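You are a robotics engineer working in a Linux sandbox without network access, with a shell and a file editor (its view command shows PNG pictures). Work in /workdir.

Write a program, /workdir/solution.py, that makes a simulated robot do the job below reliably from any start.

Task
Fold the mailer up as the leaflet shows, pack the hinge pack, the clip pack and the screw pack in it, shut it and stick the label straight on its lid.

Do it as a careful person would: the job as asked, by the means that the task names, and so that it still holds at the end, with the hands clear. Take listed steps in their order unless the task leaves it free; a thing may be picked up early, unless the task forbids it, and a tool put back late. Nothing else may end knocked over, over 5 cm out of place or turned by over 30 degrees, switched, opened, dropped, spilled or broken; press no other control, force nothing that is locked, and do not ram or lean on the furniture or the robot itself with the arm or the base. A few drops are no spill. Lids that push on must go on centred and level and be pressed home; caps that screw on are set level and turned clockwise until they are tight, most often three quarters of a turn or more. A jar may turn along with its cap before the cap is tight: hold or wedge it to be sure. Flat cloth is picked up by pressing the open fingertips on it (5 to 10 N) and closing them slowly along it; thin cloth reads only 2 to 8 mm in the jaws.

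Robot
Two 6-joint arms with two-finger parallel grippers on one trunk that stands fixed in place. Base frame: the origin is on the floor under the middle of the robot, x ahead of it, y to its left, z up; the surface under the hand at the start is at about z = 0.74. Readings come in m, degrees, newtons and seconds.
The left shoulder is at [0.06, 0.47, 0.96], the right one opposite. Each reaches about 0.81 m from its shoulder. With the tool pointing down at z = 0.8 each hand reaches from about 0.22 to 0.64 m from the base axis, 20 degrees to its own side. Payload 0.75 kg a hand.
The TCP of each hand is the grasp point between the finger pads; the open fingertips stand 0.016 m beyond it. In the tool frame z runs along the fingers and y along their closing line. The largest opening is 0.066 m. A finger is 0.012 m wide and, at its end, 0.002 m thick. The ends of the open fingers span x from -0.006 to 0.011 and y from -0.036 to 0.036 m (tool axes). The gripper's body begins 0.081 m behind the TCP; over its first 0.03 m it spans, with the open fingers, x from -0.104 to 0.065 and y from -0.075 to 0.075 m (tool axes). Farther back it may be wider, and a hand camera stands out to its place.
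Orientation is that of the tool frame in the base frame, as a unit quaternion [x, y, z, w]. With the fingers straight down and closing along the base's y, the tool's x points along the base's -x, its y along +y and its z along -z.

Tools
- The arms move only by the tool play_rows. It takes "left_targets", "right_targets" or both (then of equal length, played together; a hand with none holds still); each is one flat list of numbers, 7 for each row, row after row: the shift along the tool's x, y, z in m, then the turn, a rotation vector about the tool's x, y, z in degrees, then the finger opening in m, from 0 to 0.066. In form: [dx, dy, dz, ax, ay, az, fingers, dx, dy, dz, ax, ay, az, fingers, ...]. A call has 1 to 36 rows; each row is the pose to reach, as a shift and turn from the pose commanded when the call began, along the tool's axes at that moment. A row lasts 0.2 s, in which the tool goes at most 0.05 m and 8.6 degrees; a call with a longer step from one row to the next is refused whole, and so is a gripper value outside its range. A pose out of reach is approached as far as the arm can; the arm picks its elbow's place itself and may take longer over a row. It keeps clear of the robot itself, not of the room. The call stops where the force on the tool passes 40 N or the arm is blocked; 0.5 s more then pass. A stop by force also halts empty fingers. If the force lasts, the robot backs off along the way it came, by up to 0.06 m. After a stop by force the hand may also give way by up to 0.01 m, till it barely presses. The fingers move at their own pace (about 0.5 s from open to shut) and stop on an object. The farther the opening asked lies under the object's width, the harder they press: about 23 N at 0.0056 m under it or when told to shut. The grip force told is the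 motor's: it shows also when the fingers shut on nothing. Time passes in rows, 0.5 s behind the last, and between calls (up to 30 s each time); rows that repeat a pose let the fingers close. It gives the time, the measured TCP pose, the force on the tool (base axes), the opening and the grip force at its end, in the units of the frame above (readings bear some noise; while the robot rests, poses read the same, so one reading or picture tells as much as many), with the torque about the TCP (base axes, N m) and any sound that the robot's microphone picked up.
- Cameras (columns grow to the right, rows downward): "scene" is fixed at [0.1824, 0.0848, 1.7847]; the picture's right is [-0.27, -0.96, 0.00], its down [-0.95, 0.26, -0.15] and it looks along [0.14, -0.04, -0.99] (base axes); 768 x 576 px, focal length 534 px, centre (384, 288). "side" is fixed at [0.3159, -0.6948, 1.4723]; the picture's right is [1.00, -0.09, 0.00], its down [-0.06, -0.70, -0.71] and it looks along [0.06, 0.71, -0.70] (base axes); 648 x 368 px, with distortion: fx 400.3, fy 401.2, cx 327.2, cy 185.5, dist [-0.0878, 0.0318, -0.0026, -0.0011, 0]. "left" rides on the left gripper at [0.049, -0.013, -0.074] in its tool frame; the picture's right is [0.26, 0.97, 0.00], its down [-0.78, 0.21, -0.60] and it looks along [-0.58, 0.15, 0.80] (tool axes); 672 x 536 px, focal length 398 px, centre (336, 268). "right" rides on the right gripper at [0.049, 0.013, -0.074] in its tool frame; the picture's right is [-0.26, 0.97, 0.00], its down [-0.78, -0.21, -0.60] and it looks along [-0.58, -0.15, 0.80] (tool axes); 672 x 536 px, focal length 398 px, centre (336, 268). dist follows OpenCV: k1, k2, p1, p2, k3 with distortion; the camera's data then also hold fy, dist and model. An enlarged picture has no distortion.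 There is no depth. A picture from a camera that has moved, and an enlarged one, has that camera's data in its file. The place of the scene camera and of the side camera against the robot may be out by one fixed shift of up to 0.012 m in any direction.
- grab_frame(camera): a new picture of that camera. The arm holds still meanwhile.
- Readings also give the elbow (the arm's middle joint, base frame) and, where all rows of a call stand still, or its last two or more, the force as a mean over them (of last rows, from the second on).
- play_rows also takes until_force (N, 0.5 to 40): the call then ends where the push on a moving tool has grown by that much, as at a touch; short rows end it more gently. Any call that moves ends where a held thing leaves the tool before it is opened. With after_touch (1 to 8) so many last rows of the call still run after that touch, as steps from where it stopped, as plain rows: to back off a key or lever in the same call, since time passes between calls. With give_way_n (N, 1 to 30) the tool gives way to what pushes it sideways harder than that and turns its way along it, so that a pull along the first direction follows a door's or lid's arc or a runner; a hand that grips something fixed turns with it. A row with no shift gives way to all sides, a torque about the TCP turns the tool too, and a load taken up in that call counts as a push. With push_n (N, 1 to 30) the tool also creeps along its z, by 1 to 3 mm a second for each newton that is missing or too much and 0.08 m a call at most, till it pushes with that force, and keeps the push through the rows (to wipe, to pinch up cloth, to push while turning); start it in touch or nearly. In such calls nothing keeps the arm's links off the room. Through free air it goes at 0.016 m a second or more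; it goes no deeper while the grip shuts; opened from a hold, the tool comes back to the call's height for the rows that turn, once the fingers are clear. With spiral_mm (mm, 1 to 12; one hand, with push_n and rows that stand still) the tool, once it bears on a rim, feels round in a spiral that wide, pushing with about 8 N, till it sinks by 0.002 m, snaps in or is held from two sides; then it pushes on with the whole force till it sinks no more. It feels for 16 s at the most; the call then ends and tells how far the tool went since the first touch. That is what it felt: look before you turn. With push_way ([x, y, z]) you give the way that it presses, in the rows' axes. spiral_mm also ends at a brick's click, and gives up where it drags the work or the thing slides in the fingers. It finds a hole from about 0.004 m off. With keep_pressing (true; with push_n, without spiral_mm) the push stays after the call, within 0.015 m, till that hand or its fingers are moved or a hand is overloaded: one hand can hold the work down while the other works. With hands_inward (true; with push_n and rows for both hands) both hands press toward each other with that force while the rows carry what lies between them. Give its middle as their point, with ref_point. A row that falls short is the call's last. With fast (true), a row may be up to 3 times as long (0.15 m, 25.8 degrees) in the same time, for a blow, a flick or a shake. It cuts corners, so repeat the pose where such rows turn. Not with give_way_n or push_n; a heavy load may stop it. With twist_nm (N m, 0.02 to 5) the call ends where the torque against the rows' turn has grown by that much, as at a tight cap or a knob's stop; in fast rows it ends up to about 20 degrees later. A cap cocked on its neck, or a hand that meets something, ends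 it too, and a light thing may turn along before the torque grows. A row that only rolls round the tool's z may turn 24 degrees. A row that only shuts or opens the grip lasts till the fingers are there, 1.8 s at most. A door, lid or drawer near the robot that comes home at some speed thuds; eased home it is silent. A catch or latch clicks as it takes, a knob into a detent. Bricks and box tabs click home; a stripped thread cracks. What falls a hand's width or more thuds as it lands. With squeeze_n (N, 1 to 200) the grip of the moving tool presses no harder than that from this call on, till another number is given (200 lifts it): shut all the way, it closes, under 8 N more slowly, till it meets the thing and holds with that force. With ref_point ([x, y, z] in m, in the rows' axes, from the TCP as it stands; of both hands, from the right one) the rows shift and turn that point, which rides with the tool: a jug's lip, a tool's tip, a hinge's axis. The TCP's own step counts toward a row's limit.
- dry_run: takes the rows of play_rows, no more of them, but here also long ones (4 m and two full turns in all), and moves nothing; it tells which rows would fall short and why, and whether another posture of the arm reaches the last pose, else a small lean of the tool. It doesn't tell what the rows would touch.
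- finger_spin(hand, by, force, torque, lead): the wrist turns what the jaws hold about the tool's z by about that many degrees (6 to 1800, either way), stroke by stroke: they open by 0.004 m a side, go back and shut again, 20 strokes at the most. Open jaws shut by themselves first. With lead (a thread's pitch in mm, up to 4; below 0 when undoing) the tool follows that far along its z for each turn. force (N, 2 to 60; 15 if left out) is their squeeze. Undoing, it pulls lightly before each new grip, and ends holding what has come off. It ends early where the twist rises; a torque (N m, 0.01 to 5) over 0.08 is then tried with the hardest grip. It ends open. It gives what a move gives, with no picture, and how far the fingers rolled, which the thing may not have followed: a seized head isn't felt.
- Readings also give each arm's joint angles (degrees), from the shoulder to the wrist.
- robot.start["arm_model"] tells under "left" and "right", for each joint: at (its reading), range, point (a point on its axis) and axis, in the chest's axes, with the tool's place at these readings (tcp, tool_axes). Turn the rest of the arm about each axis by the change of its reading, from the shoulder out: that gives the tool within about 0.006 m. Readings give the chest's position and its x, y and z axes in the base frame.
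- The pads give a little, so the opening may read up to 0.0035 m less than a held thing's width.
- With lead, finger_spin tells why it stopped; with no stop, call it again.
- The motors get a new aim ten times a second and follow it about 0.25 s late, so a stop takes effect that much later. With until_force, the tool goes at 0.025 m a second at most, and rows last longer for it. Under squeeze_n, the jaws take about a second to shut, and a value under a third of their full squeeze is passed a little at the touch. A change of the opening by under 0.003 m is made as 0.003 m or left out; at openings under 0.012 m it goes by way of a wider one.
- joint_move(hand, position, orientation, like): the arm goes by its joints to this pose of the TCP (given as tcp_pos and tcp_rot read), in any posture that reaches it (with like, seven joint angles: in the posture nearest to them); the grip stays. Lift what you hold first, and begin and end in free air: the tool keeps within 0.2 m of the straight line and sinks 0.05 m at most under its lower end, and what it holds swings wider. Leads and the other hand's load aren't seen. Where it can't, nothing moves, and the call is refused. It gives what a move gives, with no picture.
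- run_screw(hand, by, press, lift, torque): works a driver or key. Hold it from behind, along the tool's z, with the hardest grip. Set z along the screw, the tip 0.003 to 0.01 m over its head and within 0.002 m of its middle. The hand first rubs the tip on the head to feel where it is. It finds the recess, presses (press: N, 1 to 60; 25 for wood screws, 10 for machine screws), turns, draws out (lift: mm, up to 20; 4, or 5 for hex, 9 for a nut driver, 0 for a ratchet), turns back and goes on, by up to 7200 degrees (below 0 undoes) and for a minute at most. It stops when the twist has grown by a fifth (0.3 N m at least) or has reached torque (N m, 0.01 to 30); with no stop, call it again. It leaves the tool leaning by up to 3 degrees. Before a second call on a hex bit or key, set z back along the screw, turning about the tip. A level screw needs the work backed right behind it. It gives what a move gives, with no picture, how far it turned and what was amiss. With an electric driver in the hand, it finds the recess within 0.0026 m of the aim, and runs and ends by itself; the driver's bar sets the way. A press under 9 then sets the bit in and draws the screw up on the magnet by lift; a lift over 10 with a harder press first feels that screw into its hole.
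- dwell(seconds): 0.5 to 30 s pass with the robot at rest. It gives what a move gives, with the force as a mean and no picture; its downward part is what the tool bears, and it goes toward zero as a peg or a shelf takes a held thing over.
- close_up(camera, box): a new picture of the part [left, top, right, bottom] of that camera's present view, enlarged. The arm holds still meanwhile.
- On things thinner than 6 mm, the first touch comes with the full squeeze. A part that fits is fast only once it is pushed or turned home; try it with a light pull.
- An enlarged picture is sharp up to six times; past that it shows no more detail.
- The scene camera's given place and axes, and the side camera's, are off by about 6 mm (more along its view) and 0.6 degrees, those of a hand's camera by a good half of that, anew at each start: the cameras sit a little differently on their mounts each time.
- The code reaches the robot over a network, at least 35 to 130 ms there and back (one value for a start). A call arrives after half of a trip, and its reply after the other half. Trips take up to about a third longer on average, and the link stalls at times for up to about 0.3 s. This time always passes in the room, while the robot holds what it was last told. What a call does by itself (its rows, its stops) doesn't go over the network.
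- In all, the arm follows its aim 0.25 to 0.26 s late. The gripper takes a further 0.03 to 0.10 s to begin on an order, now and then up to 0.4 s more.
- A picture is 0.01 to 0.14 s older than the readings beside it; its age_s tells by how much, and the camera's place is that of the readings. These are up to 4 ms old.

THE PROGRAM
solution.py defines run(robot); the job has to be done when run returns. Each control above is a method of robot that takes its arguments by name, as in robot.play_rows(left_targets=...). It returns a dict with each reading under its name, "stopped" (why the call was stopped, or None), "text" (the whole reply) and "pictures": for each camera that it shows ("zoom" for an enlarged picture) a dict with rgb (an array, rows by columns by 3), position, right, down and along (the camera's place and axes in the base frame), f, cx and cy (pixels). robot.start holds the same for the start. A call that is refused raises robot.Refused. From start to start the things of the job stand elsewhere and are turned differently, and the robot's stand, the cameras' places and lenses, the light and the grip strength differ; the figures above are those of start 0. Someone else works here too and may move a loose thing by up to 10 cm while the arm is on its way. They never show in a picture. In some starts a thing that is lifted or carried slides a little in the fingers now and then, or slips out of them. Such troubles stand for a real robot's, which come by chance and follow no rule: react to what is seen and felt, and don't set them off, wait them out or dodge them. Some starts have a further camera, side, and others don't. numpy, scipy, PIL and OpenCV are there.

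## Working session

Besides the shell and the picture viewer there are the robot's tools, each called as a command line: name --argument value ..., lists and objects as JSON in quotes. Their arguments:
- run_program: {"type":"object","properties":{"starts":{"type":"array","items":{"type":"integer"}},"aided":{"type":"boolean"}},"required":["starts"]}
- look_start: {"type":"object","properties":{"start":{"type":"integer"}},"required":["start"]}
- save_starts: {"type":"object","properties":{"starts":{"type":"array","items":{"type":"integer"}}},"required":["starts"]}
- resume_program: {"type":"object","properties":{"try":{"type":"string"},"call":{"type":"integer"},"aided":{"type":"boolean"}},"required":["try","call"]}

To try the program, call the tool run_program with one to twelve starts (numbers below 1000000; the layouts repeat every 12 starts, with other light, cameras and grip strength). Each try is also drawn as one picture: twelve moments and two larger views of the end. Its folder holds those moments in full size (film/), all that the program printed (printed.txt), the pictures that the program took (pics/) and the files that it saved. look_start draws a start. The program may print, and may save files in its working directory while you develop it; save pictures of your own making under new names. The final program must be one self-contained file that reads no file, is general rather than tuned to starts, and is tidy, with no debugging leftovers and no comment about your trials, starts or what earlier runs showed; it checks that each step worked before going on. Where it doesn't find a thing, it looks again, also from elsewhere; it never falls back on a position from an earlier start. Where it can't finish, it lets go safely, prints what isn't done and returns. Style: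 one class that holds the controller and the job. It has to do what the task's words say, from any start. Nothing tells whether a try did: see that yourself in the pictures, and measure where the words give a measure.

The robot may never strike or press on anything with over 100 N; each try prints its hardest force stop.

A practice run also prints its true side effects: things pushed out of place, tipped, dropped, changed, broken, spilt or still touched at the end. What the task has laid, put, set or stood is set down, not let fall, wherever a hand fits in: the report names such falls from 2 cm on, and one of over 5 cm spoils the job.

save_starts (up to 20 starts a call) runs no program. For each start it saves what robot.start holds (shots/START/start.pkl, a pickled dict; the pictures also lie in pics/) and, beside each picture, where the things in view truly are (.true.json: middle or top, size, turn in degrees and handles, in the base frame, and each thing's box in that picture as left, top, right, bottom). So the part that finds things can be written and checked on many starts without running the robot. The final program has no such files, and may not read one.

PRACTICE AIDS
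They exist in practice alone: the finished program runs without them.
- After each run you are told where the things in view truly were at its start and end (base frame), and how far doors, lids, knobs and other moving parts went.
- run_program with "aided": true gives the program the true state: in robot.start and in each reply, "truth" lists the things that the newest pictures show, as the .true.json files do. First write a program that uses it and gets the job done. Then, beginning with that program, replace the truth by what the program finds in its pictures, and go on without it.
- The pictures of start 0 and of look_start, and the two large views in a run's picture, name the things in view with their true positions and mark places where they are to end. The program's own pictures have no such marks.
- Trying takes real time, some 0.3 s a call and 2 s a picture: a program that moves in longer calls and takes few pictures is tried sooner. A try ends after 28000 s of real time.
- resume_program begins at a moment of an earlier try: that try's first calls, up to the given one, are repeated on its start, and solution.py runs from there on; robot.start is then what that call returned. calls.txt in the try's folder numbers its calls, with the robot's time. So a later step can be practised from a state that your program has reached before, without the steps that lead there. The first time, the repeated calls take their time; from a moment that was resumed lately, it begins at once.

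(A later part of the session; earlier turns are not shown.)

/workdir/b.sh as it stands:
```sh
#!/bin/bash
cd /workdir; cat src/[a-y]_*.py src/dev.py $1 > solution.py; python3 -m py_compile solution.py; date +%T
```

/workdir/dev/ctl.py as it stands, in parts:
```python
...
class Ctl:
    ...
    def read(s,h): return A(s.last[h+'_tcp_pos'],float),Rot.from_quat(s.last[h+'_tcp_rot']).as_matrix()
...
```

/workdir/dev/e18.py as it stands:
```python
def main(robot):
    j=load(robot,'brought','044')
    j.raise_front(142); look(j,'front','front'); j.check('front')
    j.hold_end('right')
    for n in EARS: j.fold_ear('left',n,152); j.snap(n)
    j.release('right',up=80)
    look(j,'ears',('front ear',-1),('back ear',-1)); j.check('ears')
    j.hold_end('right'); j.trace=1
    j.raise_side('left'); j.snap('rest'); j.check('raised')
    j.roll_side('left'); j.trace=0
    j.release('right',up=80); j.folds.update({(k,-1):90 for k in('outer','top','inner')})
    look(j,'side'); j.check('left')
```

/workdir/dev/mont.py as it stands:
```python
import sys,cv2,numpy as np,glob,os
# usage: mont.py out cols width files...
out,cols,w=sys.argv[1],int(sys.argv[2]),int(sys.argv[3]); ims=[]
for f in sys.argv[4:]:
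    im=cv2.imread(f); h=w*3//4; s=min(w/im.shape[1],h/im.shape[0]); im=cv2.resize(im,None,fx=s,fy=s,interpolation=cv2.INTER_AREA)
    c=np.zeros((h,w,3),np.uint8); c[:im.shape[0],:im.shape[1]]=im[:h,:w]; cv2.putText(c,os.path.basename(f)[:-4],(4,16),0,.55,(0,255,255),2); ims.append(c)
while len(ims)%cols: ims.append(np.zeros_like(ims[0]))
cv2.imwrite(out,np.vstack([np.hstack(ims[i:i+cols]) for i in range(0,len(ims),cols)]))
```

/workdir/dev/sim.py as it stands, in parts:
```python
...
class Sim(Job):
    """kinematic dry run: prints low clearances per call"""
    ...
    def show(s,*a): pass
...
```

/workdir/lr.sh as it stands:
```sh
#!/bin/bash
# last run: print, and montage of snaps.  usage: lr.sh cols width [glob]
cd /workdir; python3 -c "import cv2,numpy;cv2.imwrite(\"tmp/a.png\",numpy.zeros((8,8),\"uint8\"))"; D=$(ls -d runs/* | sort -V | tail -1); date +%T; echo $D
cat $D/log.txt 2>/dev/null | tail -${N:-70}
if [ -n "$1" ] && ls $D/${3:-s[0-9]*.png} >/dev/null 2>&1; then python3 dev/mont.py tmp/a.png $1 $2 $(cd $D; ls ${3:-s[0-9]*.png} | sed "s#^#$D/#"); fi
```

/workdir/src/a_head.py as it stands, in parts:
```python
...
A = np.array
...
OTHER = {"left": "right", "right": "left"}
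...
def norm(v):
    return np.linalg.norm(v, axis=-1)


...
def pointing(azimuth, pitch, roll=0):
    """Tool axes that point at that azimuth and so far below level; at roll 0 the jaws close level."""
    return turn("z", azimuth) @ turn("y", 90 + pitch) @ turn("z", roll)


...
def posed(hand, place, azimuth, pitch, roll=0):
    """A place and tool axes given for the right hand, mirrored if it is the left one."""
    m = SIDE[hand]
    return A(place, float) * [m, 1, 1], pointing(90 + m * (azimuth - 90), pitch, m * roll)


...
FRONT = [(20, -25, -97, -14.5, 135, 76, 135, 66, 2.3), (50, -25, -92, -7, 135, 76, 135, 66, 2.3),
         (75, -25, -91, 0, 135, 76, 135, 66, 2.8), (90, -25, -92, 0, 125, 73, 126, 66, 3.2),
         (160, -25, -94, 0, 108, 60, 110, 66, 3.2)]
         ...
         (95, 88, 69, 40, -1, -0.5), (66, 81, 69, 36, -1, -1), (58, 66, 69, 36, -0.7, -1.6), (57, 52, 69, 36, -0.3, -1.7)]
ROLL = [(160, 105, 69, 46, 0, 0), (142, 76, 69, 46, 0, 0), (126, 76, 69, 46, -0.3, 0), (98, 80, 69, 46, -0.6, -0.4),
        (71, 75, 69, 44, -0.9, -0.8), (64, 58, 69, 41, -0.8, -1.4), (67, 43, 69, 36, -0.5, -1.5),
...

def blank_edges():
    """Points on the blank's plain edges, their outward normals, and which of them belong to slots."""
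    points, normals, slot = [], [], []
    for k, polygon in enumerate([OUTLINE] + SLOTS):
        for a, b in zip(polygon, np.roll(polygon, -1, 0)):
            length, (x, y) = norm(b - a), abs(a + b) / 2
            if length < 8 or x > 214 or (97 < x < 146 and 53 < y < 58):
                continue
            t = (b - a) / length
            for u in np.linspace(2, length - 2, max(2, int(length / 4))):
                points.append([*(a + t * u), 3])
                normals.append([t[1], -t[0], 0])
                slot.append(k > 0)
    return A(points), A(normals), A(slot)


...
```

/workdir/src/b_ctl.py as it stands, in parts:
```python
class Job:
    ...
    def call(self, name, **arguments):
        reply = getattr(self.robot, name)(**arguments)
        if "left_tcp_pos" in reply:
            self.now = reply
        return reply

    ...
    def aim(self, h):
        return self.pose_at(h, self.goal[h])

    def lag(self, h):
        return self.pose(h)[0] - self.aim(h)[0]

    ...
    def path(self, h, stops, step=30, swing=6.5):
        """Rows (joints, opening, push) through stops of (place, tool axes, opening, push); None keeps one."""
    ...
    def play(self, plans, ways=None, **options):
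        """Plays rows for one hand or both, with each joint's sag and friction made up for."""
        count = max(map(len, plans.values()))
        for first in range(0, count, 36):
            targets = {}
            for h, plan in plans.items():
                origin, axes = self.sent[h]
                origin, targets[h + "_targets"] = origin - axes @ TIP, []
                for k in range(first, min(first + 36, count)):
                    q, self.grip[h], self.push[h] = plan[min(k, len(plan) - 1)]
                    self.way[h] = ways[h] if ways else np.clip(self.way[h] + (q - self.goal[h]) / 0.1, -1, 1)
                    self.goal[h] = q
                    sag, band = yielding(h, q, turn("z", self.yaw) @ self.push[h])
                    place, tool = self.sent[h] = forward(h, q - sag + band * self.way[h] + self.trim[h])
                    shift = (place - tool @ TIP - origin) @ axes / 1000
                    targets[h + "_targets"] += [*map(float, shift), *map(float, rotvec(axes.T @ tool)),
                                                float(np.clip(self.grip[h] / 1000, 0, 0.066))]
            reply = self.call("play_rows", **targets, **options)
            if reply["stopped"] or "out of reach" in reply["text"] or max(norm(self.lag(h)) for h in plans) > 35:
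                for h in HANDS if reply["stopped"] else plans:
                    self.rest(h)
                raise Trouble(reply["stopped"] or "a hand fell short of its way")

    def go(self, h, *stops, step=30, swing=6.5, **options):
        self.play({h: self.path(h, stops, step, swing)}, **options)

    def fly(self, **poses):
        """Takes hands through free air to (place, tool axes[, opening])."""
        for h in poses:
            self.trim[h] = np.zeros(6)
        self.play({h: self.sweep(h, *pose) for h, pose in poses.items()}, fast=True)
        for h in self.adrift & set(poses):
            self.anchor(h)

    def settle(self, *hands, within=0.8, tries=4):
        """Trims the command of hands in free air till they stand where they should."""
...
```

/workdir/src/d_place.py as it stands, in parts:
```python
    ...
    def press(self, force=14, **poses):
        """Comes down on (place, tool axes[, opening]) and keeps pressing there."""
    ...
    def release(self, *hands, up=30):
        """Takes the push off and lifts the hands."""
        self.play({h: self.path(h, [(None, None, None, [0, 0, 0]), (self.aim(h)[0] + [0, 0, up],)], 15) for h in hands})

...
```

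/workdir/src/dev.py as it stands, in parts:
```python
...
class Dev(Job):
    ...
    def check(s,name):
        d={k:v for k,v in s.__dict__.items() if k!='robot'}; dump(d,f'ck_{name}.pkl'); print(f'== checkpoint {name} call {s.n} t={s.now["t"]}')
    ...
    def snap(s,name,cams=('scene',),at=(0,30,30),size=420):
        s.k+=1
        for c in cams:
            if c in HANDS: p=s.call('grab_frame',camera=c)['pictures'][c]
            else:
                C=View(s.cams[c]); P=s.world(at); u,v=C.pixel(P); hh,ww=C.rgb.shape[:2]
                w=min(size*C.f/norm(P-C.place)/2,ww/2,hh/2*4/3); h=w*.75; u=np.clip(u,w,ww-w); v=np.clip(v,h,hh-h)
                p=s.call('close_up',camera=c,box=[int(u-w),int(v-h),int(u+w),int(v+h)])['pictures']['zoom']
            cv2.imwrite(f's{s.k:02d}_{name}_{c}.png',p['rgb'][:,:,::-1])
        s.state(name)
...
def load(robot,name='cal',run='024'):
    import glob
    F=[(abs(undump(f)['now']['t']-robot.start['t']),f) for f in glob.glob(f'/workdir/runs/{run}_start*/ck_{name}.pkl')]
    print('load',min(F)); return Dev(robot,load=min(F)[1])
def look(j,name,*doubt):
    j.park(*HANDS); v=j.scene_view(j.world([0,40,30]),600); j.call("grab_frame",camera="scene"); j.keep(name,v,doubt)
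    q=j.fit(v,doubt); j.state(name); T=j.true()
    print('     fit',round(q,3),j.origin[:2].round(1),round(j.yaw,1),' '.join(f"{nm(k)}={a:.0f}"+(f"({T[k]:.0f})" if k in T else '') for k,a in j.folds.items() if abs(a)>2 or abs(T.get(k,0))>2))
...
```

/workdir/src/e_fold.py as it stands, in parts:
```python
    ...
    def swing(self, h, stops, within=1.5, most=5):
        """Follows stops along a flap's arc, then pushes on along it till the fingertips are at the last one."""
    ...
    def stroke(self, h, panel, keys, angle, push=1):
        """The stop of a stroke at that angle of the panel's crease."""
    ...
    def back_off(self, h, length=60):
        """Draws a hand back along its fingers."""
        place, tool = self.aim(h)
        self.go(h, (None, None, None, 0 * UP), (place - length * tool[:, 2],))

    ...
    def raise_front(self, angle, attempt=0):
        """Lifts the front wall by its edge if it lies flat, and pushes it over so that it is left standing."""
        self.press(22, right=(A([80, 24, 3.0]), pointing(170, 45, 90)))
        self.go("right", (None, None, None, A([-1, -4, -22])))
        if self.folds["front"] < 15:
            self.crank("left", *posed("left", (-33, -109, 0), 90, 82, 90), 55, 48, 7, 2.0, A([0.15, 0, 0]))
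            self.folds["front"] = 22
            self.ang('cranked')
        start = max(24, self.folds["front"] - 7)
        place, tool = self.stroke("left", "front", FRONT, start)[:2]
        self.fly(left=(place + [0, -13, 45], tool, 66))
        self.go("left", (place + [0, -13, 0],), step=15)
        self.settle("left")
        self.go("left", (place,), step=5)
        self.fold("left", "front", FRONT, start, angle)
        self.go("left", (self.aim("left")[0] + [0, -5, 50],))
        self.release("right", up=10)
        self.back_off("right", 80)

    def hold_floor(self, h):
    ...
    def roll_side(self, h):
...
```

```bash
cd /workdir && python3 - <<'EOF'
import re
p='src/b_ctl.py'; s=open(p).read()
s=s.replace('''        self.play({h: self.path(h, stops, step, swing)}, **options)
''','''        """Takes a hand through stops. If the other holds the mailer down, it takes up the sideways push."""
        plans, other = {h: self.path(h, stops, step, swing)}, OTHER[h]
        if self.push[other][2] < -10:
            plans[other] = [(self.goal[other], self.grip[other], np.r_[-0.8 * push[:2], self.push[other][2]])
                            for *_, push in plans[h]]
        self.play(plans, **options)
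''')
s=s.replace('''            if reply["stopped"] or "out of reach" in reply["text"] or max(norm(self.lag(h)) for h in plans) > 35:
''','''            astray = any(norm(self.lag(h)) > 35 + 5 * norm(self.push[h][:2]) for h in plans)
            if reply["stopped"] or "out of reach" in reply["text"] or astray:
''')
open(p,'w').write(s)
p='src/e_fold.py'; s=open(p).read()
s=s.replace('''        self.press(22, right=(A([80, 24, 3.0]), pointing(170, 45, 90)))
        self.go("right", (None, None, None, A([-1, -4, -22])))
''','''        self.press(22, right=(A([70, 23, 3.0]), pointing(174, 45, 93)))
''')
s=s.replace('''*posed("left", (-33, -109, 0), 90, 82, 90), 55, 48, 7, 2.0, A([0.15, 0, 0]))''','''*posed("left", (-57, -109, 0), 90, 79, 90), 55, 45, 6.5, 2.4, A([0.1, 0, 0]))''')
open(p,'w').write(s)
EOF
cat > tmp/s2.py <<'EOF'
exec(open('/workdir/dev/sim.py').read())
s=Sim(380,{'back':82,('wing',-1):13}); s.raise_front(142)
EOF
python3 tmp/s2.py; ./b.sh dev/e18.py
```

```text
fly<press:734<raise_front:924 r:wingR=6.2(d405,7/7) [ 35.  36. 108.  85.  32. -30.]
press:735<raise_front:924<<module>:2 r:wingR=7.6(d405,1/2) [ 35.  39. 107.  90.  32. -36.]
fly<crank:867<raise_front:926 l:hand=13.7(f-69,10/11) [ 70.  58.  48. -11.  71. 164.]
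go<crank:869<raise_front:926 l:hand=12.8(f-63,2/2) r:hand=12.8(cam,2/2) [ 70.  60.  49. -11.  68. 164.] [ 35.  41. 107.  91.  32. -37.]
go<crank:871<raise_front:926 l:hand=11.7(f-72,3/4) r:hand=11.7(cam,3/4) [ 70.  60.  48. -11.  68. 164.] [ 35.  41. 107.  91.  32. -37.]
go<crank:873<raise_front:926 l:hand=7.8(cam,4/4) r:hand=7.8(cam,4/4) [ 69.  61.  47. -11.  68. 163.] [ 35.  41. 107.  91.  32. -37.]
go<crank:874<raise_front:926 l:hand=7.8(cam,1/2) r:hand=7.8(cam,1/2) [ 69.  61.  47. -11.  68. 163.] [ 35.  41. 107.  91.  32. -37.]
go<crank:875<raise_front:926 l:hand=7.8(cam,1/2) r:hand=7.8(cam,1/2) [ 69.  61.  47. -11.  68. 163.] [ 35.  41. 107.  91.  32. -37.]
go<crank:883<raise_front:926 l:hand=1.7(f-75,18/18) r:hand=1.7(rail,18/18) [ 68.  60.  42. -11.  74. 161.] [ 35.  41. 107.  91.  32. -37.]
crank 6.5 0.0 0.0 [0. 0. 0.] False
go<crank:886<raise_front:926 l:hand=1.7(f-75,1/4) r:hand=1.7(rail,1/4) [ 70.  57.  48. -11.  72. 163.] [ 35.  41. 107.  91.  32. -37.]
go<raise_front:934<<module>:2 l:front=-1.2(f+18,3/3) [ 65.  48.  74.  -7.  46. 159.] [ 35.  41. 107.  91.  32. -37.]
go<swing:833<fold:854 l:hand=4.7(cam,25/25) r:hand=4.7(rail,25/25) l:joint=4(5,25/25) [ 63.  48.  71. -25.  43. 171.] [ 35.  41. 107.  91.  32. -37.]
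go<fold:859<fold:17 l:hand=4.7(cam,1/10) l:joint=4(5,1/10) r:hand=4.7(rail,1/10) [ 62.  47.  68.  -5.  51. 155.] [ 35.  41. 107.  91.  32. -37.]
release:747<raise_front:937<<module>:2 r:wingR=8.7(d405,7/7) [ 35.  39. 107.  89.  32. -35.]
go<back_off:894<raise_front:938 r:wingR=8.7(d405,1/4) r:feeder=0.0(rail,3/4) [ 29.  26. 117.  80.  36. -30.]
08:26:22
```

```bash
cd /workdir && python3 - <<'EOF'
p='src/e_fold.py'; s=open(p).read()
s=s.replace('''        self.release("right", up=10)
        self.back_off("right", 80)
''','''        self.release("right", up=10)
        self.go("right", (self.aim("right")[0] + [40, -10, 90],))
''')
open(p,'w').write(s)
EOF
./b.sh dev/e18.py
```

```text
08:26:31
```

resume_program --try "044_start4" --call 246 --aided true

```text
start 4: the program ran to its end; ended at 509 s after 113 calls; force stops 0; side effects: none; picture: runs/050_start4/film.png
truly, at the start (base frame, m): mailer middle [0.445, 0.052, 0.741], turned 132.0 degrees; hinge pack middle [0.326, 0.297, 0.748], turned 48.0 degrees; mailer inside top [0.442, 0.049, 0.743], turned 132.0 degrees; clip pack middle [0.466, 0.257, 0.748], turned -32.0 degrees; screw pack middle [0.52, 0.369, 0.748], turned -151.0 degrees; label middle [0.499, -0.4, 0.815], turned -89.0 degrees; mailer right inner wall middle [0.32, 0.191, 0.741], turned to 0.0 degrees (shut 90.0, open 0.0); mailer right wall top middle [0.34, 0.169, 0.741], turned to 0.0 degrees (shut 90.0, open 0.0); mailer lid middle [0.324, -0.056, 0.741], turned to -0.0 degrees (shut 90.0, open 0.0); mailer right outer wall middle [0.361, 0.146, 0.741], turned to -0.0 degrees (shut 90.0, open 0.0); mailer back wall middle [0.384, -0.002, 0.741], turned to -0.0 degrees (shut 90.0, open 0.0); mailer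 right front ear middle [0.425, 0.194, 0.741], turned to -0.0 degrees (shut 90.0, open 0.0); mailer left lid wing middle [0.395, -0.136, 0.741], turned to 0.0 degrees (shut 90.0, open 0.0); mailer tuck flap middle [0.268, -0.107, 0.741], turned to -0.0 degrees (shut 90.0, open 0.0); mailer left back ear middle [0.464, -0.09, 0.741], turned to 0.0 degrees (shut 90.0, open 0.0); mailer right lid wing middle [0.252, 0.023, 0.741], turned to 0.0 degrees (shut 90.0, open 0.0)
truly, at the end (base frame, m): mailer middle [0.385, -0.01, 0.741], turned -91.0 degrees; hinge pack middle [0.326, 0.297, 0.748], turned 48.0 degrees; mailer inside top [0.389, -0.01, 0.743], turned -91.0 degrees; clip pack middle [0.466, 0.257, 0.748], turned -32.0 degrees; screw pack middle [0.52, 0.369, 0.748], turned -151.0 degrees; label middle [0.499, -0.4, 0.815], turned -89.0 degrees; label feeder middle [0.539, -0.399, 0.777], turned -89.0 degrees; mailer right inner wall middle [0.382, -0.197, 0.742], turned to 0.0 degrees (shut 90.0, open 0.0); mailer right wall top middle [0.383, -0.167, 0.742], turned to 0.1 degrees (shut 90.0, open 0.0); mailer right front ear middle [0.321, -0.128, 0.766], turned to -1.0 degrees (shut 90.0, open 0.0); mailer right lid wing middle [0.469, -0.118, 0.845], turned to 0.1 degrees (shut 90.0, open 0.0); mailer left wall top middle [0.386, 0.121, 0.79], turned to 30.7 degrees (shut 90.0, open 0.0); mailer left inner wall middle [0.386, 0.099, 0.809], turned to 57.8 degrees (shut 90.0, open 0.0); mailer right outer wall middle [0.383, -0.136, 0.742], turned to 0.1 degrees (shut 90.0, open 0.0); mailer right back ear middle [0.445, -0.129, 0.766], turned to -1.2 degrees (shut 90.0, open 0.0); mailer left lid wing middle [0.468, 0.095, 0.846], turned to 12.6 degrees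 (shut 90.0, open 0.0)
truly, parts that move: mailer right inner wall turns from 90 (shut) to 0 (open) degrees: 0 at the start, 0 to 0 on the way, 0 at the end; mailer right wall top turns from 90 (shut) to 0 (open) degrees: 0 at the start, 0 to 0.1 on the way, 0.1 at the end; mailer lid turns from 90 (shut) to 0 (open) degrees: -0 at the start, -0 to 0.8 on the way, 0.8 at the end; mailer right outer wall turns from 90 (shut) to 0 (open) degrees: -0 at the start, -0 to 0.1 on the way, 0.1 at the end; mailer back wall turns from 90 (shut) to 0 (open) degrees: -0 at the start, -0 to 78.1 on the way, 71.5 at the end; mailer right front ear turns from 90 (shut) to 0 (open) degrees: -0 at the start, -9.7 to 0.6 on the way, -1 at the end; mailer left lid wing turns from 90 (shut) to 0 (open) degrees: 0 at the start, 0 to 12.7 on the way, 12.6 at the end; mailer tuck flap turns from 90 (shut) to 0 (open) degrees: -0 at the start, -0 to 0.1 on the way, 0.1 at the end
```

```bash
cd /workdir && N=120 ./lr.sh 4 400
```

```text
08:30:15
runs/050_start4
load (0.0999999999999659, '/workdir/runs/044_start4/ck_brought.pkl')
crank 6.5 -0.4 1.2 [ 0.06 -2.58 -0.73] False
  ## cranked box [-6.  3.  1.] 0 tilt 0  bw=78 fw=17 lid=1 Rbe=-1 Rfe=1
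  more 2.3 0.4
held t=378.6 l p=[23.6  6.8 42.4] err=[0.8 0.6 1.9] rot=[ 0.4  0.  -0.4] op=65.9
  ##  box [-6.  3.  1.] 0 tilt 0  bw=78 fw=139 Lfe=-10 lid=1 Rbe=-1 Rfe=-10
  ## front box [-6.  2.  1.] 0 tilt 0  Lfe=-1 Llidwing=13 Rfe=-1
     fit 0.99 [380.5 -13.5] -90.5 front=72 back=78 tuck=5 wingL=18(13) wingR=5(0) topR=-3(0)
== checkpoint front call 284 t=388.2
  more -2.8 -0.4
  more -3.2 -0.8
  more -3.1 -1.2
  more -1.9 -1.4
held t=418.9 l p=[-64.8 -39.7  26.4] err=[1.3 0.9 0.6] rot=[ 0.4 -0.3 -0.6] op=0.0
  ##  box [-5.  1.  1.] 0 tilt 0  fw=73 Lbe=-1 Lfe=148 Rbe=-1 Rfe=-1
  ## front ear box [-5.  1.  1.] 0 tilt 0  bw=78 fw=73 Rbe=-1 Rfe=-1
held t=440.7 l p=[-66.9  39.5  22.6] err=[-0.9  1.3 -1.7] rot=[-0.2 -0.1  0.5] op=0.0
  ##  box [-5.  1.  1.] 0 tilt 0  bw=71 Lbe=152 Lfe=87 Llidwing=13 Rbe=-1 Rfe=-1
  ## back ear box [-5.  1.  1.] 0 tilt 0  bw=71 fw=73 Llidwing=13 Rbe=-1 Rfe=-1
  ## ears box [-5.  4.  1.] 0 tilt 0  Llidwing=13 Rbe=-1 Rfe=-1
     fit 0.99 [378. -14.] -90.5 front=67 back=70 frontEL=90 frontER=10(-1) backEL=101 backER=-2(-1) wingL=17(13) wingR=3(0) outerL=5 outerR=4(0) topR=-3(0) innerL=-3(-0)
== checkpoint ears call 316 t=450.6
   323 t=462.0 l p=[-187.8   -8.4   11.1] e=[ 1.2 -0.4  0.6] F=[0. 0. 0.] op=66 | r p=[ 80.7 -11.8   1.1] e=[ 0.7  0.2 -1.9] F=[ -0.  -0. -18.] op=0
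   324 t=462.8 l p=[-189.1   -9.     9.5] e=[-0.1 -1.  -1.1] F=[0. 0. 0.] op=66 | r p=[ 80.7 -11.8   1.1] e=[ 0.7  0.2 -1.9] F=[ -0.  -0. -18.] op=0
   325 t=463.6 l p=[-190.7   -8.6    9.9] e=[-1.7 -0.6 -0.7] F=[0. 0. 0.] op=66 | r p=[ 80.7 -11.8   1.1] e=[ 0.7  0.2 -1.9] F=[ -0.  -0. -18.] op=0
   326 t=464.3 l p=[-188.3   -7.9   10.9] e=[0.8 0.1 0.3] F=[0. 0. 0.] op=66 | r p=[ 80.7 -11.8   1.1] e=[ 0.7  0.2 -1.9] F=[ -0.  -0. -18.] op=0
   327 t=465.7 l p=[-186.6   -7.7    4.6] e=[1.4 0.3 0. ] F=[ 0.  0. -4.] op=66 | r p=[ 80.7 -11.8   1.1] e=[ 0.7  0.2 -1.9] F=[ -0.  -0. -18.] op=0
   328 t=467.1 l p=[-179.3   -9.9    4.6] e=[ 0.7 -1.9 -0. ] F=[ 3.   0.  -1.5] op=66 | r p=[ 80.7 -11.9   1. ] e=[ 0.7  0.1 -2. ] F=[ -2.4  -0.  -18. ] op=0
   329 t=468.0 l p=[-179.3   -9.9    4.5] e=[ 0.7 -1.9 -0.1] F=[ 3.  0. -5.] op=66 | r p=[ 80.7 -11.9   1. ] e=[ 0.7  0.1 -2. ] F=[ -2.4  -0.  -18. ] op=0
   330 t=469.2 l p=[-179.1   -9.6    4.5] e=[ 0.9 -1.6 -0.1] F=[4. 0. 0.] op=66 | r p=[ 80.6 -11.8   1. ] e=[ 0.6  0.2 -2. ] F=[ -3.2  -0.  -18. ] op=0
   331 t=473.6 l p=[-160.9   -9.4   47.3] e=[ 0.9 -1.4  1. ] F=[ 2.4  0.  -0.8] op=66 | r p=[ 80.8 -11.8   1. ] e=[ 0.8  0.2 -2. ] F=[ -1.9  -0.  -18. ] op=0
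crank 4.0 0.0 0.9 [ 0.87 -1.38  0.97] False
   332 t=474.8 l p=[-188.    -6.6   47.1] e=[1.  1.4 0.8] F=[0. 0. 0.] op=66 | r p=[ 80.8 -11.8   1.1] e=[ 0.8  0.2 -1.9] F=[ -0.  -0. -18.] op=0
  ## cranked box [-5.  4.  1.] 0 tilt 0  fw=73 Lfe=87 Liw=12 Rbe=-1 Rfe=-1
   334 t=476.2 l p=[-182.8  -17.1   13.4] e=[0.7 0.4 0.7] F=[0. 0. 0.] op=66 | r p=[ 80.8 -11.8   1.1] e=[ 0.8  0.2 -1.9] F=[ -0.  -0. -18.] op=0
   335 t=482.6 l p=[-37.2 -19.8  60.7] e=[ 3.  -2.2  2.3] F=[ 0.3  0.  -1.7] op=36 | r p=[ 81.8 -11.5   1.1] e=[ 1.8  0.5 -1.9] F=[ -0.2  -0.  -18. ] op=0
  ## raised box [-3.  6.  1.] 0 tilt 0  fw=73 Lbe=110 Lfe=110 Liw=45 Low=95 Lwt=56 Rbe=-1 Rfe=-1
   338 t=490.7 l p=[-106.1  -16.7  124.3] e=[1.2 1.  0.6] F=[0. 0. 0.] op=36 | r p=[ 81.9 -11.4   1.1] e=[ 1.9  0.6 -1.9] F=[ -0.  -0. -18.] op=0
  ## rest box [-3.  6.  1.] 0 tilt 0  fw=73 Lfe=87 Liw=24 Llidwing=13 Lwt=30 Rbe=-1 Rfe=-1
== checkpoint raised call 339 t=490.7
   341 t=494.9 l p=[-92.4 -18.8  64.9] e=[-0.9 -2.5 -2.3] F=[ 0.9  0.  -0.8] op=43 | r p=[ 81.8 -11.5   1.1] e=[ 1.8  0.5 -1.9] F=[ -0.7  -0.  -18. ] op=0
   342 t=496.5 l p=[-82.6 -18.8  50.9] e=[ 0.6 -2.5  0.2] F=[ 0.8  0.  -1.4] op=40 | r p=[ 81.8 -11.4   1.1] e=[ 1.8  0.6 -1.9] F=[ -0.6  -0.  -18. ] op=0
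  ##  box [-3.  6.  1.] 0 tilt 0  fw=74 Lbe=107 Lfe=106 Liw=41 Low=94 Lwt=52 Rbe=-1 Rfe=-1
   344 t=497.9 l p=[-78.6 -17.8  41.4] e=[ 5.2 -1.4  4.8] F=[ 0.5  0.  -1.5] op=36 | r p=[ 81.8 -11.4   1.1] e=[ 1.8  0.6 -1.9] F=[ -0.4  -0.  -18. ] op=0
  ##  box [-3.  6.  1.] 0 tilt 0  fw=74 Lbe=108 Lfe=109 Liw=63 Low=96 Lwt=51 Rbe=-1 Rfe=-1
   346 t=499.1 l p=[-82.9 -17.5  39.1] e=[ 4.7 -0.7  9. ] F=[ 0.5  0.  -1. ] op=26 | r p=[ 82.  -11.3   1. ] e=[ 2.   0.7 -2. ] F=[ -0.4  -0.  -18. ] op=0
  ##  box [-3.  6.  1.] 0 tilt 0  fw=73 Lbe=100 Lfe=100 Liw=93 Low=93 Lwt=42 Rbe=-1 Rfe=-1
   348 t=500.1 l p=[-84.4 -17.2  39.9] e=[ 7.1 -0.3 11.5] F=[ 0.8  0.  -0.5] op=22 | r p=[ 82.  -11.3   1. ] e=[ 2.   0.7 -2. ] F=[ -0.6  -0.  -18. ] op=0
  ##  box [-3.  6.  1.] 0 tilt 0  fw=73 Lbe=98 Lfe=98 Liw=103 Low=92 Lwt=38 Rbe=-1 Rfe=-1
   350 t=501.2 l p=[-84.9 -17.5  40.6] e=[10.6 -0.5 12.7] F=[1. 0. 0.] op=21 | r p=[ 82.  -11.3   1. ] e=[ 2.   0.7 -2. ] F=[ -0.8  -0.  -18. ] op=0
  ##  box [-3.  6.  1.] 0 tilt 0  fw=73 Lbe=96 Lfe=96 Liw=106 Low=92 Lwt=36 Rbe=-1 Rfe=-1
  ## rolled box [-3.  6.  1.] 0 tilt 0  fw=73 Lbe=96 Lfe=96 Liw=106 Low=92 Lwt=36 Rbe=-1 Rfe=-1
   353 t=502.6 l p=[-84.8 -17.4  40.8] e=[10.7 -0.4 12.9] F=[1. 0. 0.] op=22 | r p=[ 82.  -11.3   1. ] e=[ 2.   0.7 -2. ] F=[ -0.8  -0.  -18. ] op=0
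  ## pinched box [-3.  6.  1.] 0 tilt 0  fw=73 Lbe=96 Lfe=96 Liw=105 Low=92 Lwt=36 Rbe=-1 Rfe=-1
   355 t=504.1 l p=[-92.4 -22.   87.2] e=[ 3.1 -5.  -0.7] F=[0. 0. 0.] op=30 | r p=[ 82.  -11.4   1.1] e=[ 2.   0.6 -1.9] F=[ -0.  -0. -18.] op=0
  ## side box [-6.  6.  1.] 0 tilt 0  Liw=58 Llidwing=13 Lwt=31 Rbe=-1 Rfe=-1
     fit 0.986 [378.5 -16. ] -90.8 front=68 back=70 tuck=4 frontEL=72 frontER=11(-1) backEL=101 backER=-2(-1) wingL=15(13) wingR=4(0) outerL=52 outerR=3(0) topL=84(31) topR=-3(0) innerL=90(58)
== checkpoint left call 359 t=509.3[ WARN:0@0.025] global loadsave.cpp:275 findDecoder imread_('runs/050_start4/s02_front'): can't open/read file: check file path/integrity
Traceback (most recent call last):
  File "/workdir/dev/mont.py", line 5, in <module>
    im=cv2.imread(f); h=w*3//4; s=min(w/im.shape[1],h/im.shape[0]); im=cv2.resize(im,None,fx=s,fy=s,interpolation=cv2.INTER_AREA)
                                        ^^^^^^^^
AttributeError: 'NoneType' object has no attribute 'shape'
```

View /workdir/tmp/a.png

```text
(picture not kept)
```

```bash
cd /workdir && (cd runs/050_start4; for f in s*\ *; do mv "$f" "${f// /_}"; done); sed -i "s/f's{s.k:02d}_{name}_{c}.png'/f's{s.k:02d}_{name}_{c}.png'.replace(' ','_')/" src/dev.py; N=0 ./lr.sh 3 520
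```

```text
08:30:21
runs/050_start4
```

View /workdir/tmp/a.png

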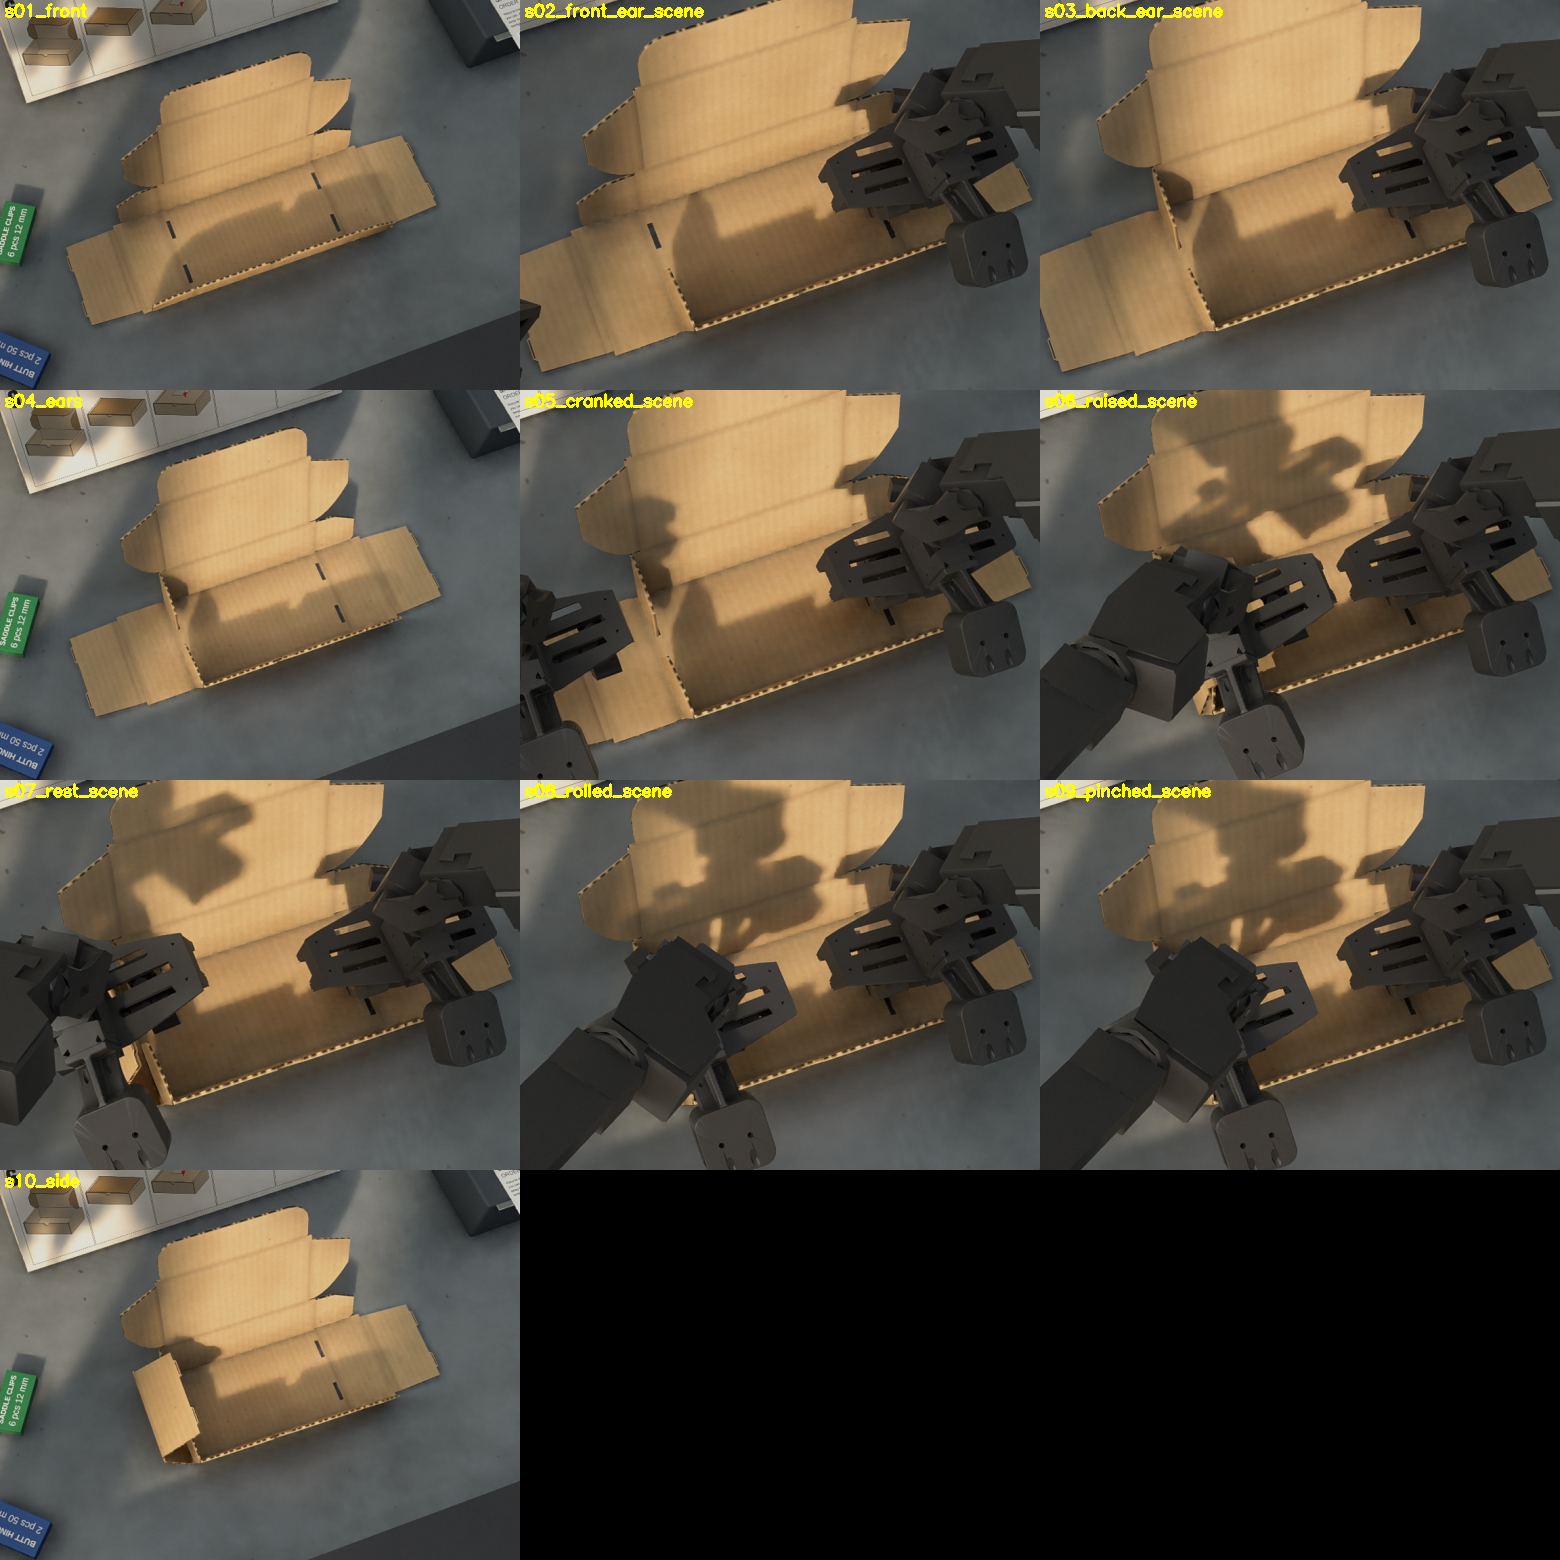

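```bash
cd /workdir && python3 - <<'EOF'
p='src/a_head.py'; s=open(p).read()
i=s.index('ROLL = ['); k=s.index('def blank_edges')
s=s[:i]+'''ROLL = [(152, 100, 69, 40, 0, 0), (140, 67, 69, 40, 0, 0), (128, 67, 69, 40, -0.5, 0), (105, 72, 69, 40, -1.2, -0.3),
        (83, 69, 72, 34, -1.2, -2), (78, 60, 78, 29, -0.6, -4.5), (77, 52, 82, 27, 0, -5), (77, 43, 86, 25, 0.3, -4.5),
        (79, 35, 88, 22, 0.3, -3.5), (84, 31, 89, 16, 0, -3), (89, 30, 89, 11, 0, -3)]


'''+s[k:]
open(p,'w').write(s)
EOF
cat > dev/e20.py <<'EOF'
def main(robot):
    j=load(robot,'raised','050'); j.trace=1
    j.roll_side('left'); j.trace=0
    j.release('right',up=80); j.folds.update({(k,-1):90 for k in('outer','top','inner')})
    look(j,'side'); j.check('left')
EOF
./b.sh dev/e20.py
```

```text
08:31:49
```

resume_program --try "050_start4" --call 339 --aided true

```text
start 4: the program ran to its end; ended at 500 s after 9 calls; force stops 0; side effects: pk mailer is still touched; pk mailer left side is still touched; pk mailer left inner is still touched; picture: runs/051_start4/film.png
truly, at the start (base frame, m): mailer middle [0.445, 0.052, 0.741], turned 132.0 degrees; hinge pack middle [0.326, 0.297, 0.748], turned 48.0 degrees; mailer inside top [0.442, 0.049, 0.743], turned 132.0 degrees; clip pack middle [0.466, 0.257, 0.748], turned -32.0 degrees; screw pack middle [0.52, 0.369, 0.748], turned -151.0 degrees; label middle [0.499, -0.4, 0.815], turned -89.0 degrees; mailer right inner wall middle [0.32, 0.191, 0.741], turned to 0.0 degrees (shut 90.0, open 0.0); mailer right wall top middle [0.34, 0.169, 0.741], turned to 0.0 degrees (shut 90.0, open 0.0); mailer lid middle [0.324, -0.056, 0.741], turned to -0.0 degrees (shut 90.0, open 0.0); mailer right outer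 wall middle [0.361, 0.146, 0.741], turned to -0.0 degrees (shut 90.0, open 0.0); mailer back wall middle [0.384, -0.002, 0.741], turned to -0.0 degrees (shut 90.0, open 0.0); mailer right front ear middle [0.425, 0.194, 0.741], turned to -0.0 degrees (shut 90.0, open 0.0); mailer left lid wing middle [0.395, -0.136, 0.741], turned to 0.0 degrees (shut 90.0, open 0.0); mailer tuck flap middle [0.268, -0.107, 0.741], turned to -0.0 degrees (shut 90.0, open 0.0); mailer left back ear middle [0.464, -0.09, 0.741], turned to 0.0 degrees (shut 90.0, open 0.0); mailer right lid wing middle [0.252, 0.023, 0.741], turned to 0.0 degrees (shut 90.0, open 0.0)
truly, at the end (base frame, m): mailer middle [0.384, -0.011, 0.741], turned -91.0 degrees; hinge pack middle [0.326, 0.297, 0.748], turned 48.0 degrees; mailer inside top [0.388, -0.011, 0.743], turned -91.0 degrees; clip pack middle [0.466, 0.257, 0.748], turned -32.0 degrees; screw pack middle [0.52, 0.369, 0.748], turned -151.0 degrees; label middle [0.499, -0.4, 0.815], turned -89.0 degrees; mailer left wall top middle [0.385, 0.082, 0.799], turned to 40.3 degrees (shut 90.0, open 0.0); mailer left front ear middle [0.346, 0.081, 0.773], turned to 99.2 degrees (shut 90.0, open 0.0); mailer left inner wall middle [0.385, 0.062, 0.781], turned to 94.2 degrees (shut 90.0, open 0.0); mailer left outer wall middle [0.385, 0.086, 0.769], turned to 92.9 degrees (shut 90.0, open 0.0); mailer right outer wall middle [0.383, -0.137, 0.742], turned to 0.0 degrees (shut 90.0, open 0.0); mailer right front ear middle [0.321, -0.128, 0.766], turned to -1.0 degrees (shut 90.0, open 0.0); mailer left back ear middle [0.425, 0.08, 0.774], turned to 99.2 degrees (shut 90.0, open 0.0); mailer right wall top middle [0.382, -0.167, 0.742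], turned to 0.1 degrees (shut 90.0, open 0.0); mailer right back ear middle [0.445, -0.13, 0.766], turned to -1.2 degrees (shut 90.0, open 0.0); mailer front wall middle [0.322, -0.01, 0.768], turned to 72.8 degrees (shut 90.0, open 0.0)
truly, parts that move: mailer right inner wall turns from 90 (shut) to 0 (open) degrees: 0 at the start, 0 to 0 on the way, 0 at the end; mailer right wall top turns from 90 (shut) to 0 (open) degrees: 0 at the start, 0 to 0.1 on the way, 0.1 at the end; mailer lid turns from 90 (shut) to 0 (open) degrees: -0 at the start, -0 to 0.8 on the way, 0.8 at the end; mailer right outer wall turns from 90 (shut) to 0 (open) degrees: -0 at the start, -0 to -0 on the way, 0 at the end; mailer back wall turns from 90 (shut) to 0 (open) degrees: -0 at the start, -0 to 78.1 on the way, 71.3 at the end; mailer right front ear turns from 90 (shut) to 0 (open) degrees: -0 at the start, -9.7 to 0.6 on the way, -1 at the end; mailer left lid wing turns from 90 (shut) to 0 (open) degrees: 0 at the start, 0 to 12.7 on the way, 12.6 at the end; mailer tuck flap turns from 90 (shut) to 0 (open) degrees: -0 at the start, -0 to 0.1 on the way, 0.1 at the end
```

```bash
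cd /workdir && N=120 ./lr.sh 3 500
```

```text
08:35:23
runs/051_start4
load (0.0, '/workdir/runs/050_start4/ck_raised.pkl')
   341 t=494.7 l p=[-98.8 -18.6  61.9] e=[ 0.4 -2.1 -1.9] F=[ 1.2  0.  -2. ] op=34 | r p=[ 81.6 -11.3   1.2] e=[ 1.6  0.7 -1.8] F=[ -1.  -0. -18.] op=0
   342 t=495.9 l p=[-91.6 -18.8  56. ] e=[ 0.6 -2.1 -1. ] F=[ 0.6  0.  -4.5] op=29 | r p=[ 81.7 -11.3   1.2] e=[ 1.7  0.7 -1.8] F=[ -0.5  -0.  -18. ] op=0
  ##  box [-3.  6.  1.] 0 tilt 0  fw=74 Lbe=104 Lfe=103 Liw=41 Low=93 Lwt=56 Rbe=-1 Rfe=-1
   344 t=496.9 l p=[-87.5 -19.   54.5] e=[ 2.9 -2.2  4.4] F=[ 0.  0. -5.] op=26 | r p=[ 81.8 -11.2   1.2] e=[ 1.8  0.8 -1.8] F=[ -0.  -0. -18.] op=0
  ##  box [-3.  6.  1.] 0 tilt 0  fw=74 Lbe=111 Lfe=112 Liw=48 Low=96 Lwt=56 Rbe=-1 Rfe=-1
   346 t=498.2 l p=[-83.8 -17.3  50.9] e=[ 5.6 -0.4  8.8] F=[-0.3  0.  -4.5] op=26 | r p=[ 81.8 -11.2   1.1] e=[ 1.8  0.8 -1.9] F=[  0.2  -0.  -18. ] op=0
  ##  box [-3.  6.  1.] 0 tilt 0  fw=74 Lbe=108 Lfe=109 Liw=65 Low=96 Lwt=51 Rbe=-1 Rfe=-1
STOP 348 stopped in row 2 (left hand): the held thing left the tool; the commanded pose is now the measured one
   348 t=500.0 l p=[-85.6 -16.4  47.3] e=[0. 0. 0.] F=[0. 0. 0.] op=19 | r p=[ 81.7 -11.3   1.5] e=[0. 0. 0.] F=[0. 0. 0.] op=0
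Traceback (most recent call last):
  File "solution.py", line 1057, in run
    try: main(robot)
         ~~~~^^^^^^^
  File "solution.py", line 1088, in main
    j.roll_side('left'); j.trace=0
    ~~~~~~~~~~~^^^^^^^^
  File "solution.py", line 985, in roll_side
    self.go(h, stop, step=4)
    ~~~~~~~^^^^^^^^^^^^^^^^^
  File "solution.py", line 436, in go
    self.play(plans, **options)
    ~~~~~~~~~^^^^^^^^^^^^^^^^^^
  File "solution.py", line 1030, in play
    try: super().play(plans,*a,**k)
         ~~~~~~~~~~~~^^^^^^^^^^^^^^
  File "solution.py", line 428, in play
    raise Trouble(reply["stopped"] or "a hand fell short of its way")
<run_path>.Trouble: stopped in row 2 (left hand): the held thing left the tool; the commanded pose is now the measured one
```

View /workdir/tmp/a.png

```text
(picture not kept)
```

```bash
cd /workdir && for r in 041 042 043 044; do for d in runs/${r}_*; do echo "== $d"; grep -E "##|held|fit" $d/log.txt | head -14; done; done; tail -5 runs/043_start4/printed.txt; ls runs/043_start4
```

```text
== runs/041_start4
== runs/042_start4
  ## flat box [-4.  2.  2.] 1 tilt 0  
held t=237.0 l p=[-98.   21.9 132.3] err=[-1.4 -1.3 -1. ] rot=[-0.3  0.2 -0. ] op=65.9
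  ##  box [-6.  2.  1.] 1 tilt 0  bw=84 Llidwing=22 lid=7
  ## lifted box [-9.  3.  1.] 1 tilt 0  
== runs/043_start4
  ## flat box [-4.  2.  2.] 1 tilt 0  
held t=237.1 l p=[-98.    8.  131.6] err=[-1.3 -2.  -0.6] rot=[ 0.   0.4 -0.2] op=65.9
  ##  box [-5.  2.  1.] 1 tilt 0  bw=90 Llidwing=23 lid=7
  ## lifted box [-7.  3.  1.] 1 tilt 0  
held t=272.1 l p=[-80.8 -43.1  91.5] err=[-0.8 -1.2  0.6] rot=[ 0.4  0.2 -0.7] op=0.0
  ##  box [-7.  3.  2.] 1 tilt 0  Llidwing=13 lid=7 Rbe=-1 Rfe=1
  ## creased box [-7.  3.  1.] 1 tilt 0  Llidwing=13 Rbe=-1 Rfe=1
held t=306.7 l p=[-81.1 -52.3  79.9] err=[-1.1 -0.5  0.9] rot=[ 0.7  0.5 -0.5] op=0.0
  ##  box [-7.  3.  2.] 1 tilt 0  Llidwing=13 lid=11 Rbe=-7 Rfe=1
  ## creased box [-7.  3.  1.] 1 tilt 0  Llidwing=13 Rbe=-1 Rfe=1
== runs/044_start4
  ## start box [-4.  1.  1.] 1 tilt 0  Llidwing=13 Rbe=-1 Rfe=1
     fit 0.995 [342.3 -10.4] -92.5 front=-3 back=82 tuck=5 frontER=3(1) wingL=17(13) wingR=3(0)
  ## brought box [-5.  3.  2.] 0 tilt 0  Llidwing=13 Rbe=-1 Rfe=1
     fit 0.995 [378. -16.] -90.5 front=3 back=78 tuck=4 wingL=18(13) wingR=3(0)
calls.txt
ck_back.pkl
film
film.png
g01_flat.pkl
g02_lifted.pkl
g03_creased.pkl
g04_creased.pkl
log.txt
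pics
printed.txt
s01_flat.png
s02_lifted.png
s03_creased.png
s04_creased.png
solution.py
```

```bash
cd /workdir
cat > dev/e21.py <<'EOF'
def main(robot):
    j=load(robot,'front','050'); s=j; h='left'
    s.press(22, right=(A([74, 23, 3.0]), pointing(174, 45, 93)))
    start=62
    place, tool = s.stroke("left", "front", FRONT, start)[:2]
    s.fly(left=(place + [0, -13, 45], tool, 66)); s.go("left", (place + [0, -13, 0],), step=15); s.settle("left"); s.go("left", (place,), step=5)
    for end,t in ((140,7),(140,28),(146,7),(151,7),(156,7),(161,7)):
        s.swing(h, [s.stroke(h,'front',FRONT, a, np.clip((a - start) / 50, 0, 1)) for a in np.linspace(start, end, 14)])
        s.ang(f'{end} at once'); s.call("dwell", seconds=t); s.ang(f'held {t}'); s.show('',h)
        s.go(h, *[s.stroke(h,'front',FRONT, a, max(0, a - 80) / (end - 80)) for a in np.linspace(end, start, 10)], step=15)
        s.ang('rest'); s.call("dwell", seconds=3); s.ang('rest')
    s.go("left", (s.aim("left")[0] + [0, -5, 50],)); s.release("right", up=10); s.go("right", (s.aim("right")[0] + [40, -10, 90],))
    look(j,'front','front')
EOF
./b.sh dev/e21.py
```

```text
08:36:04
```

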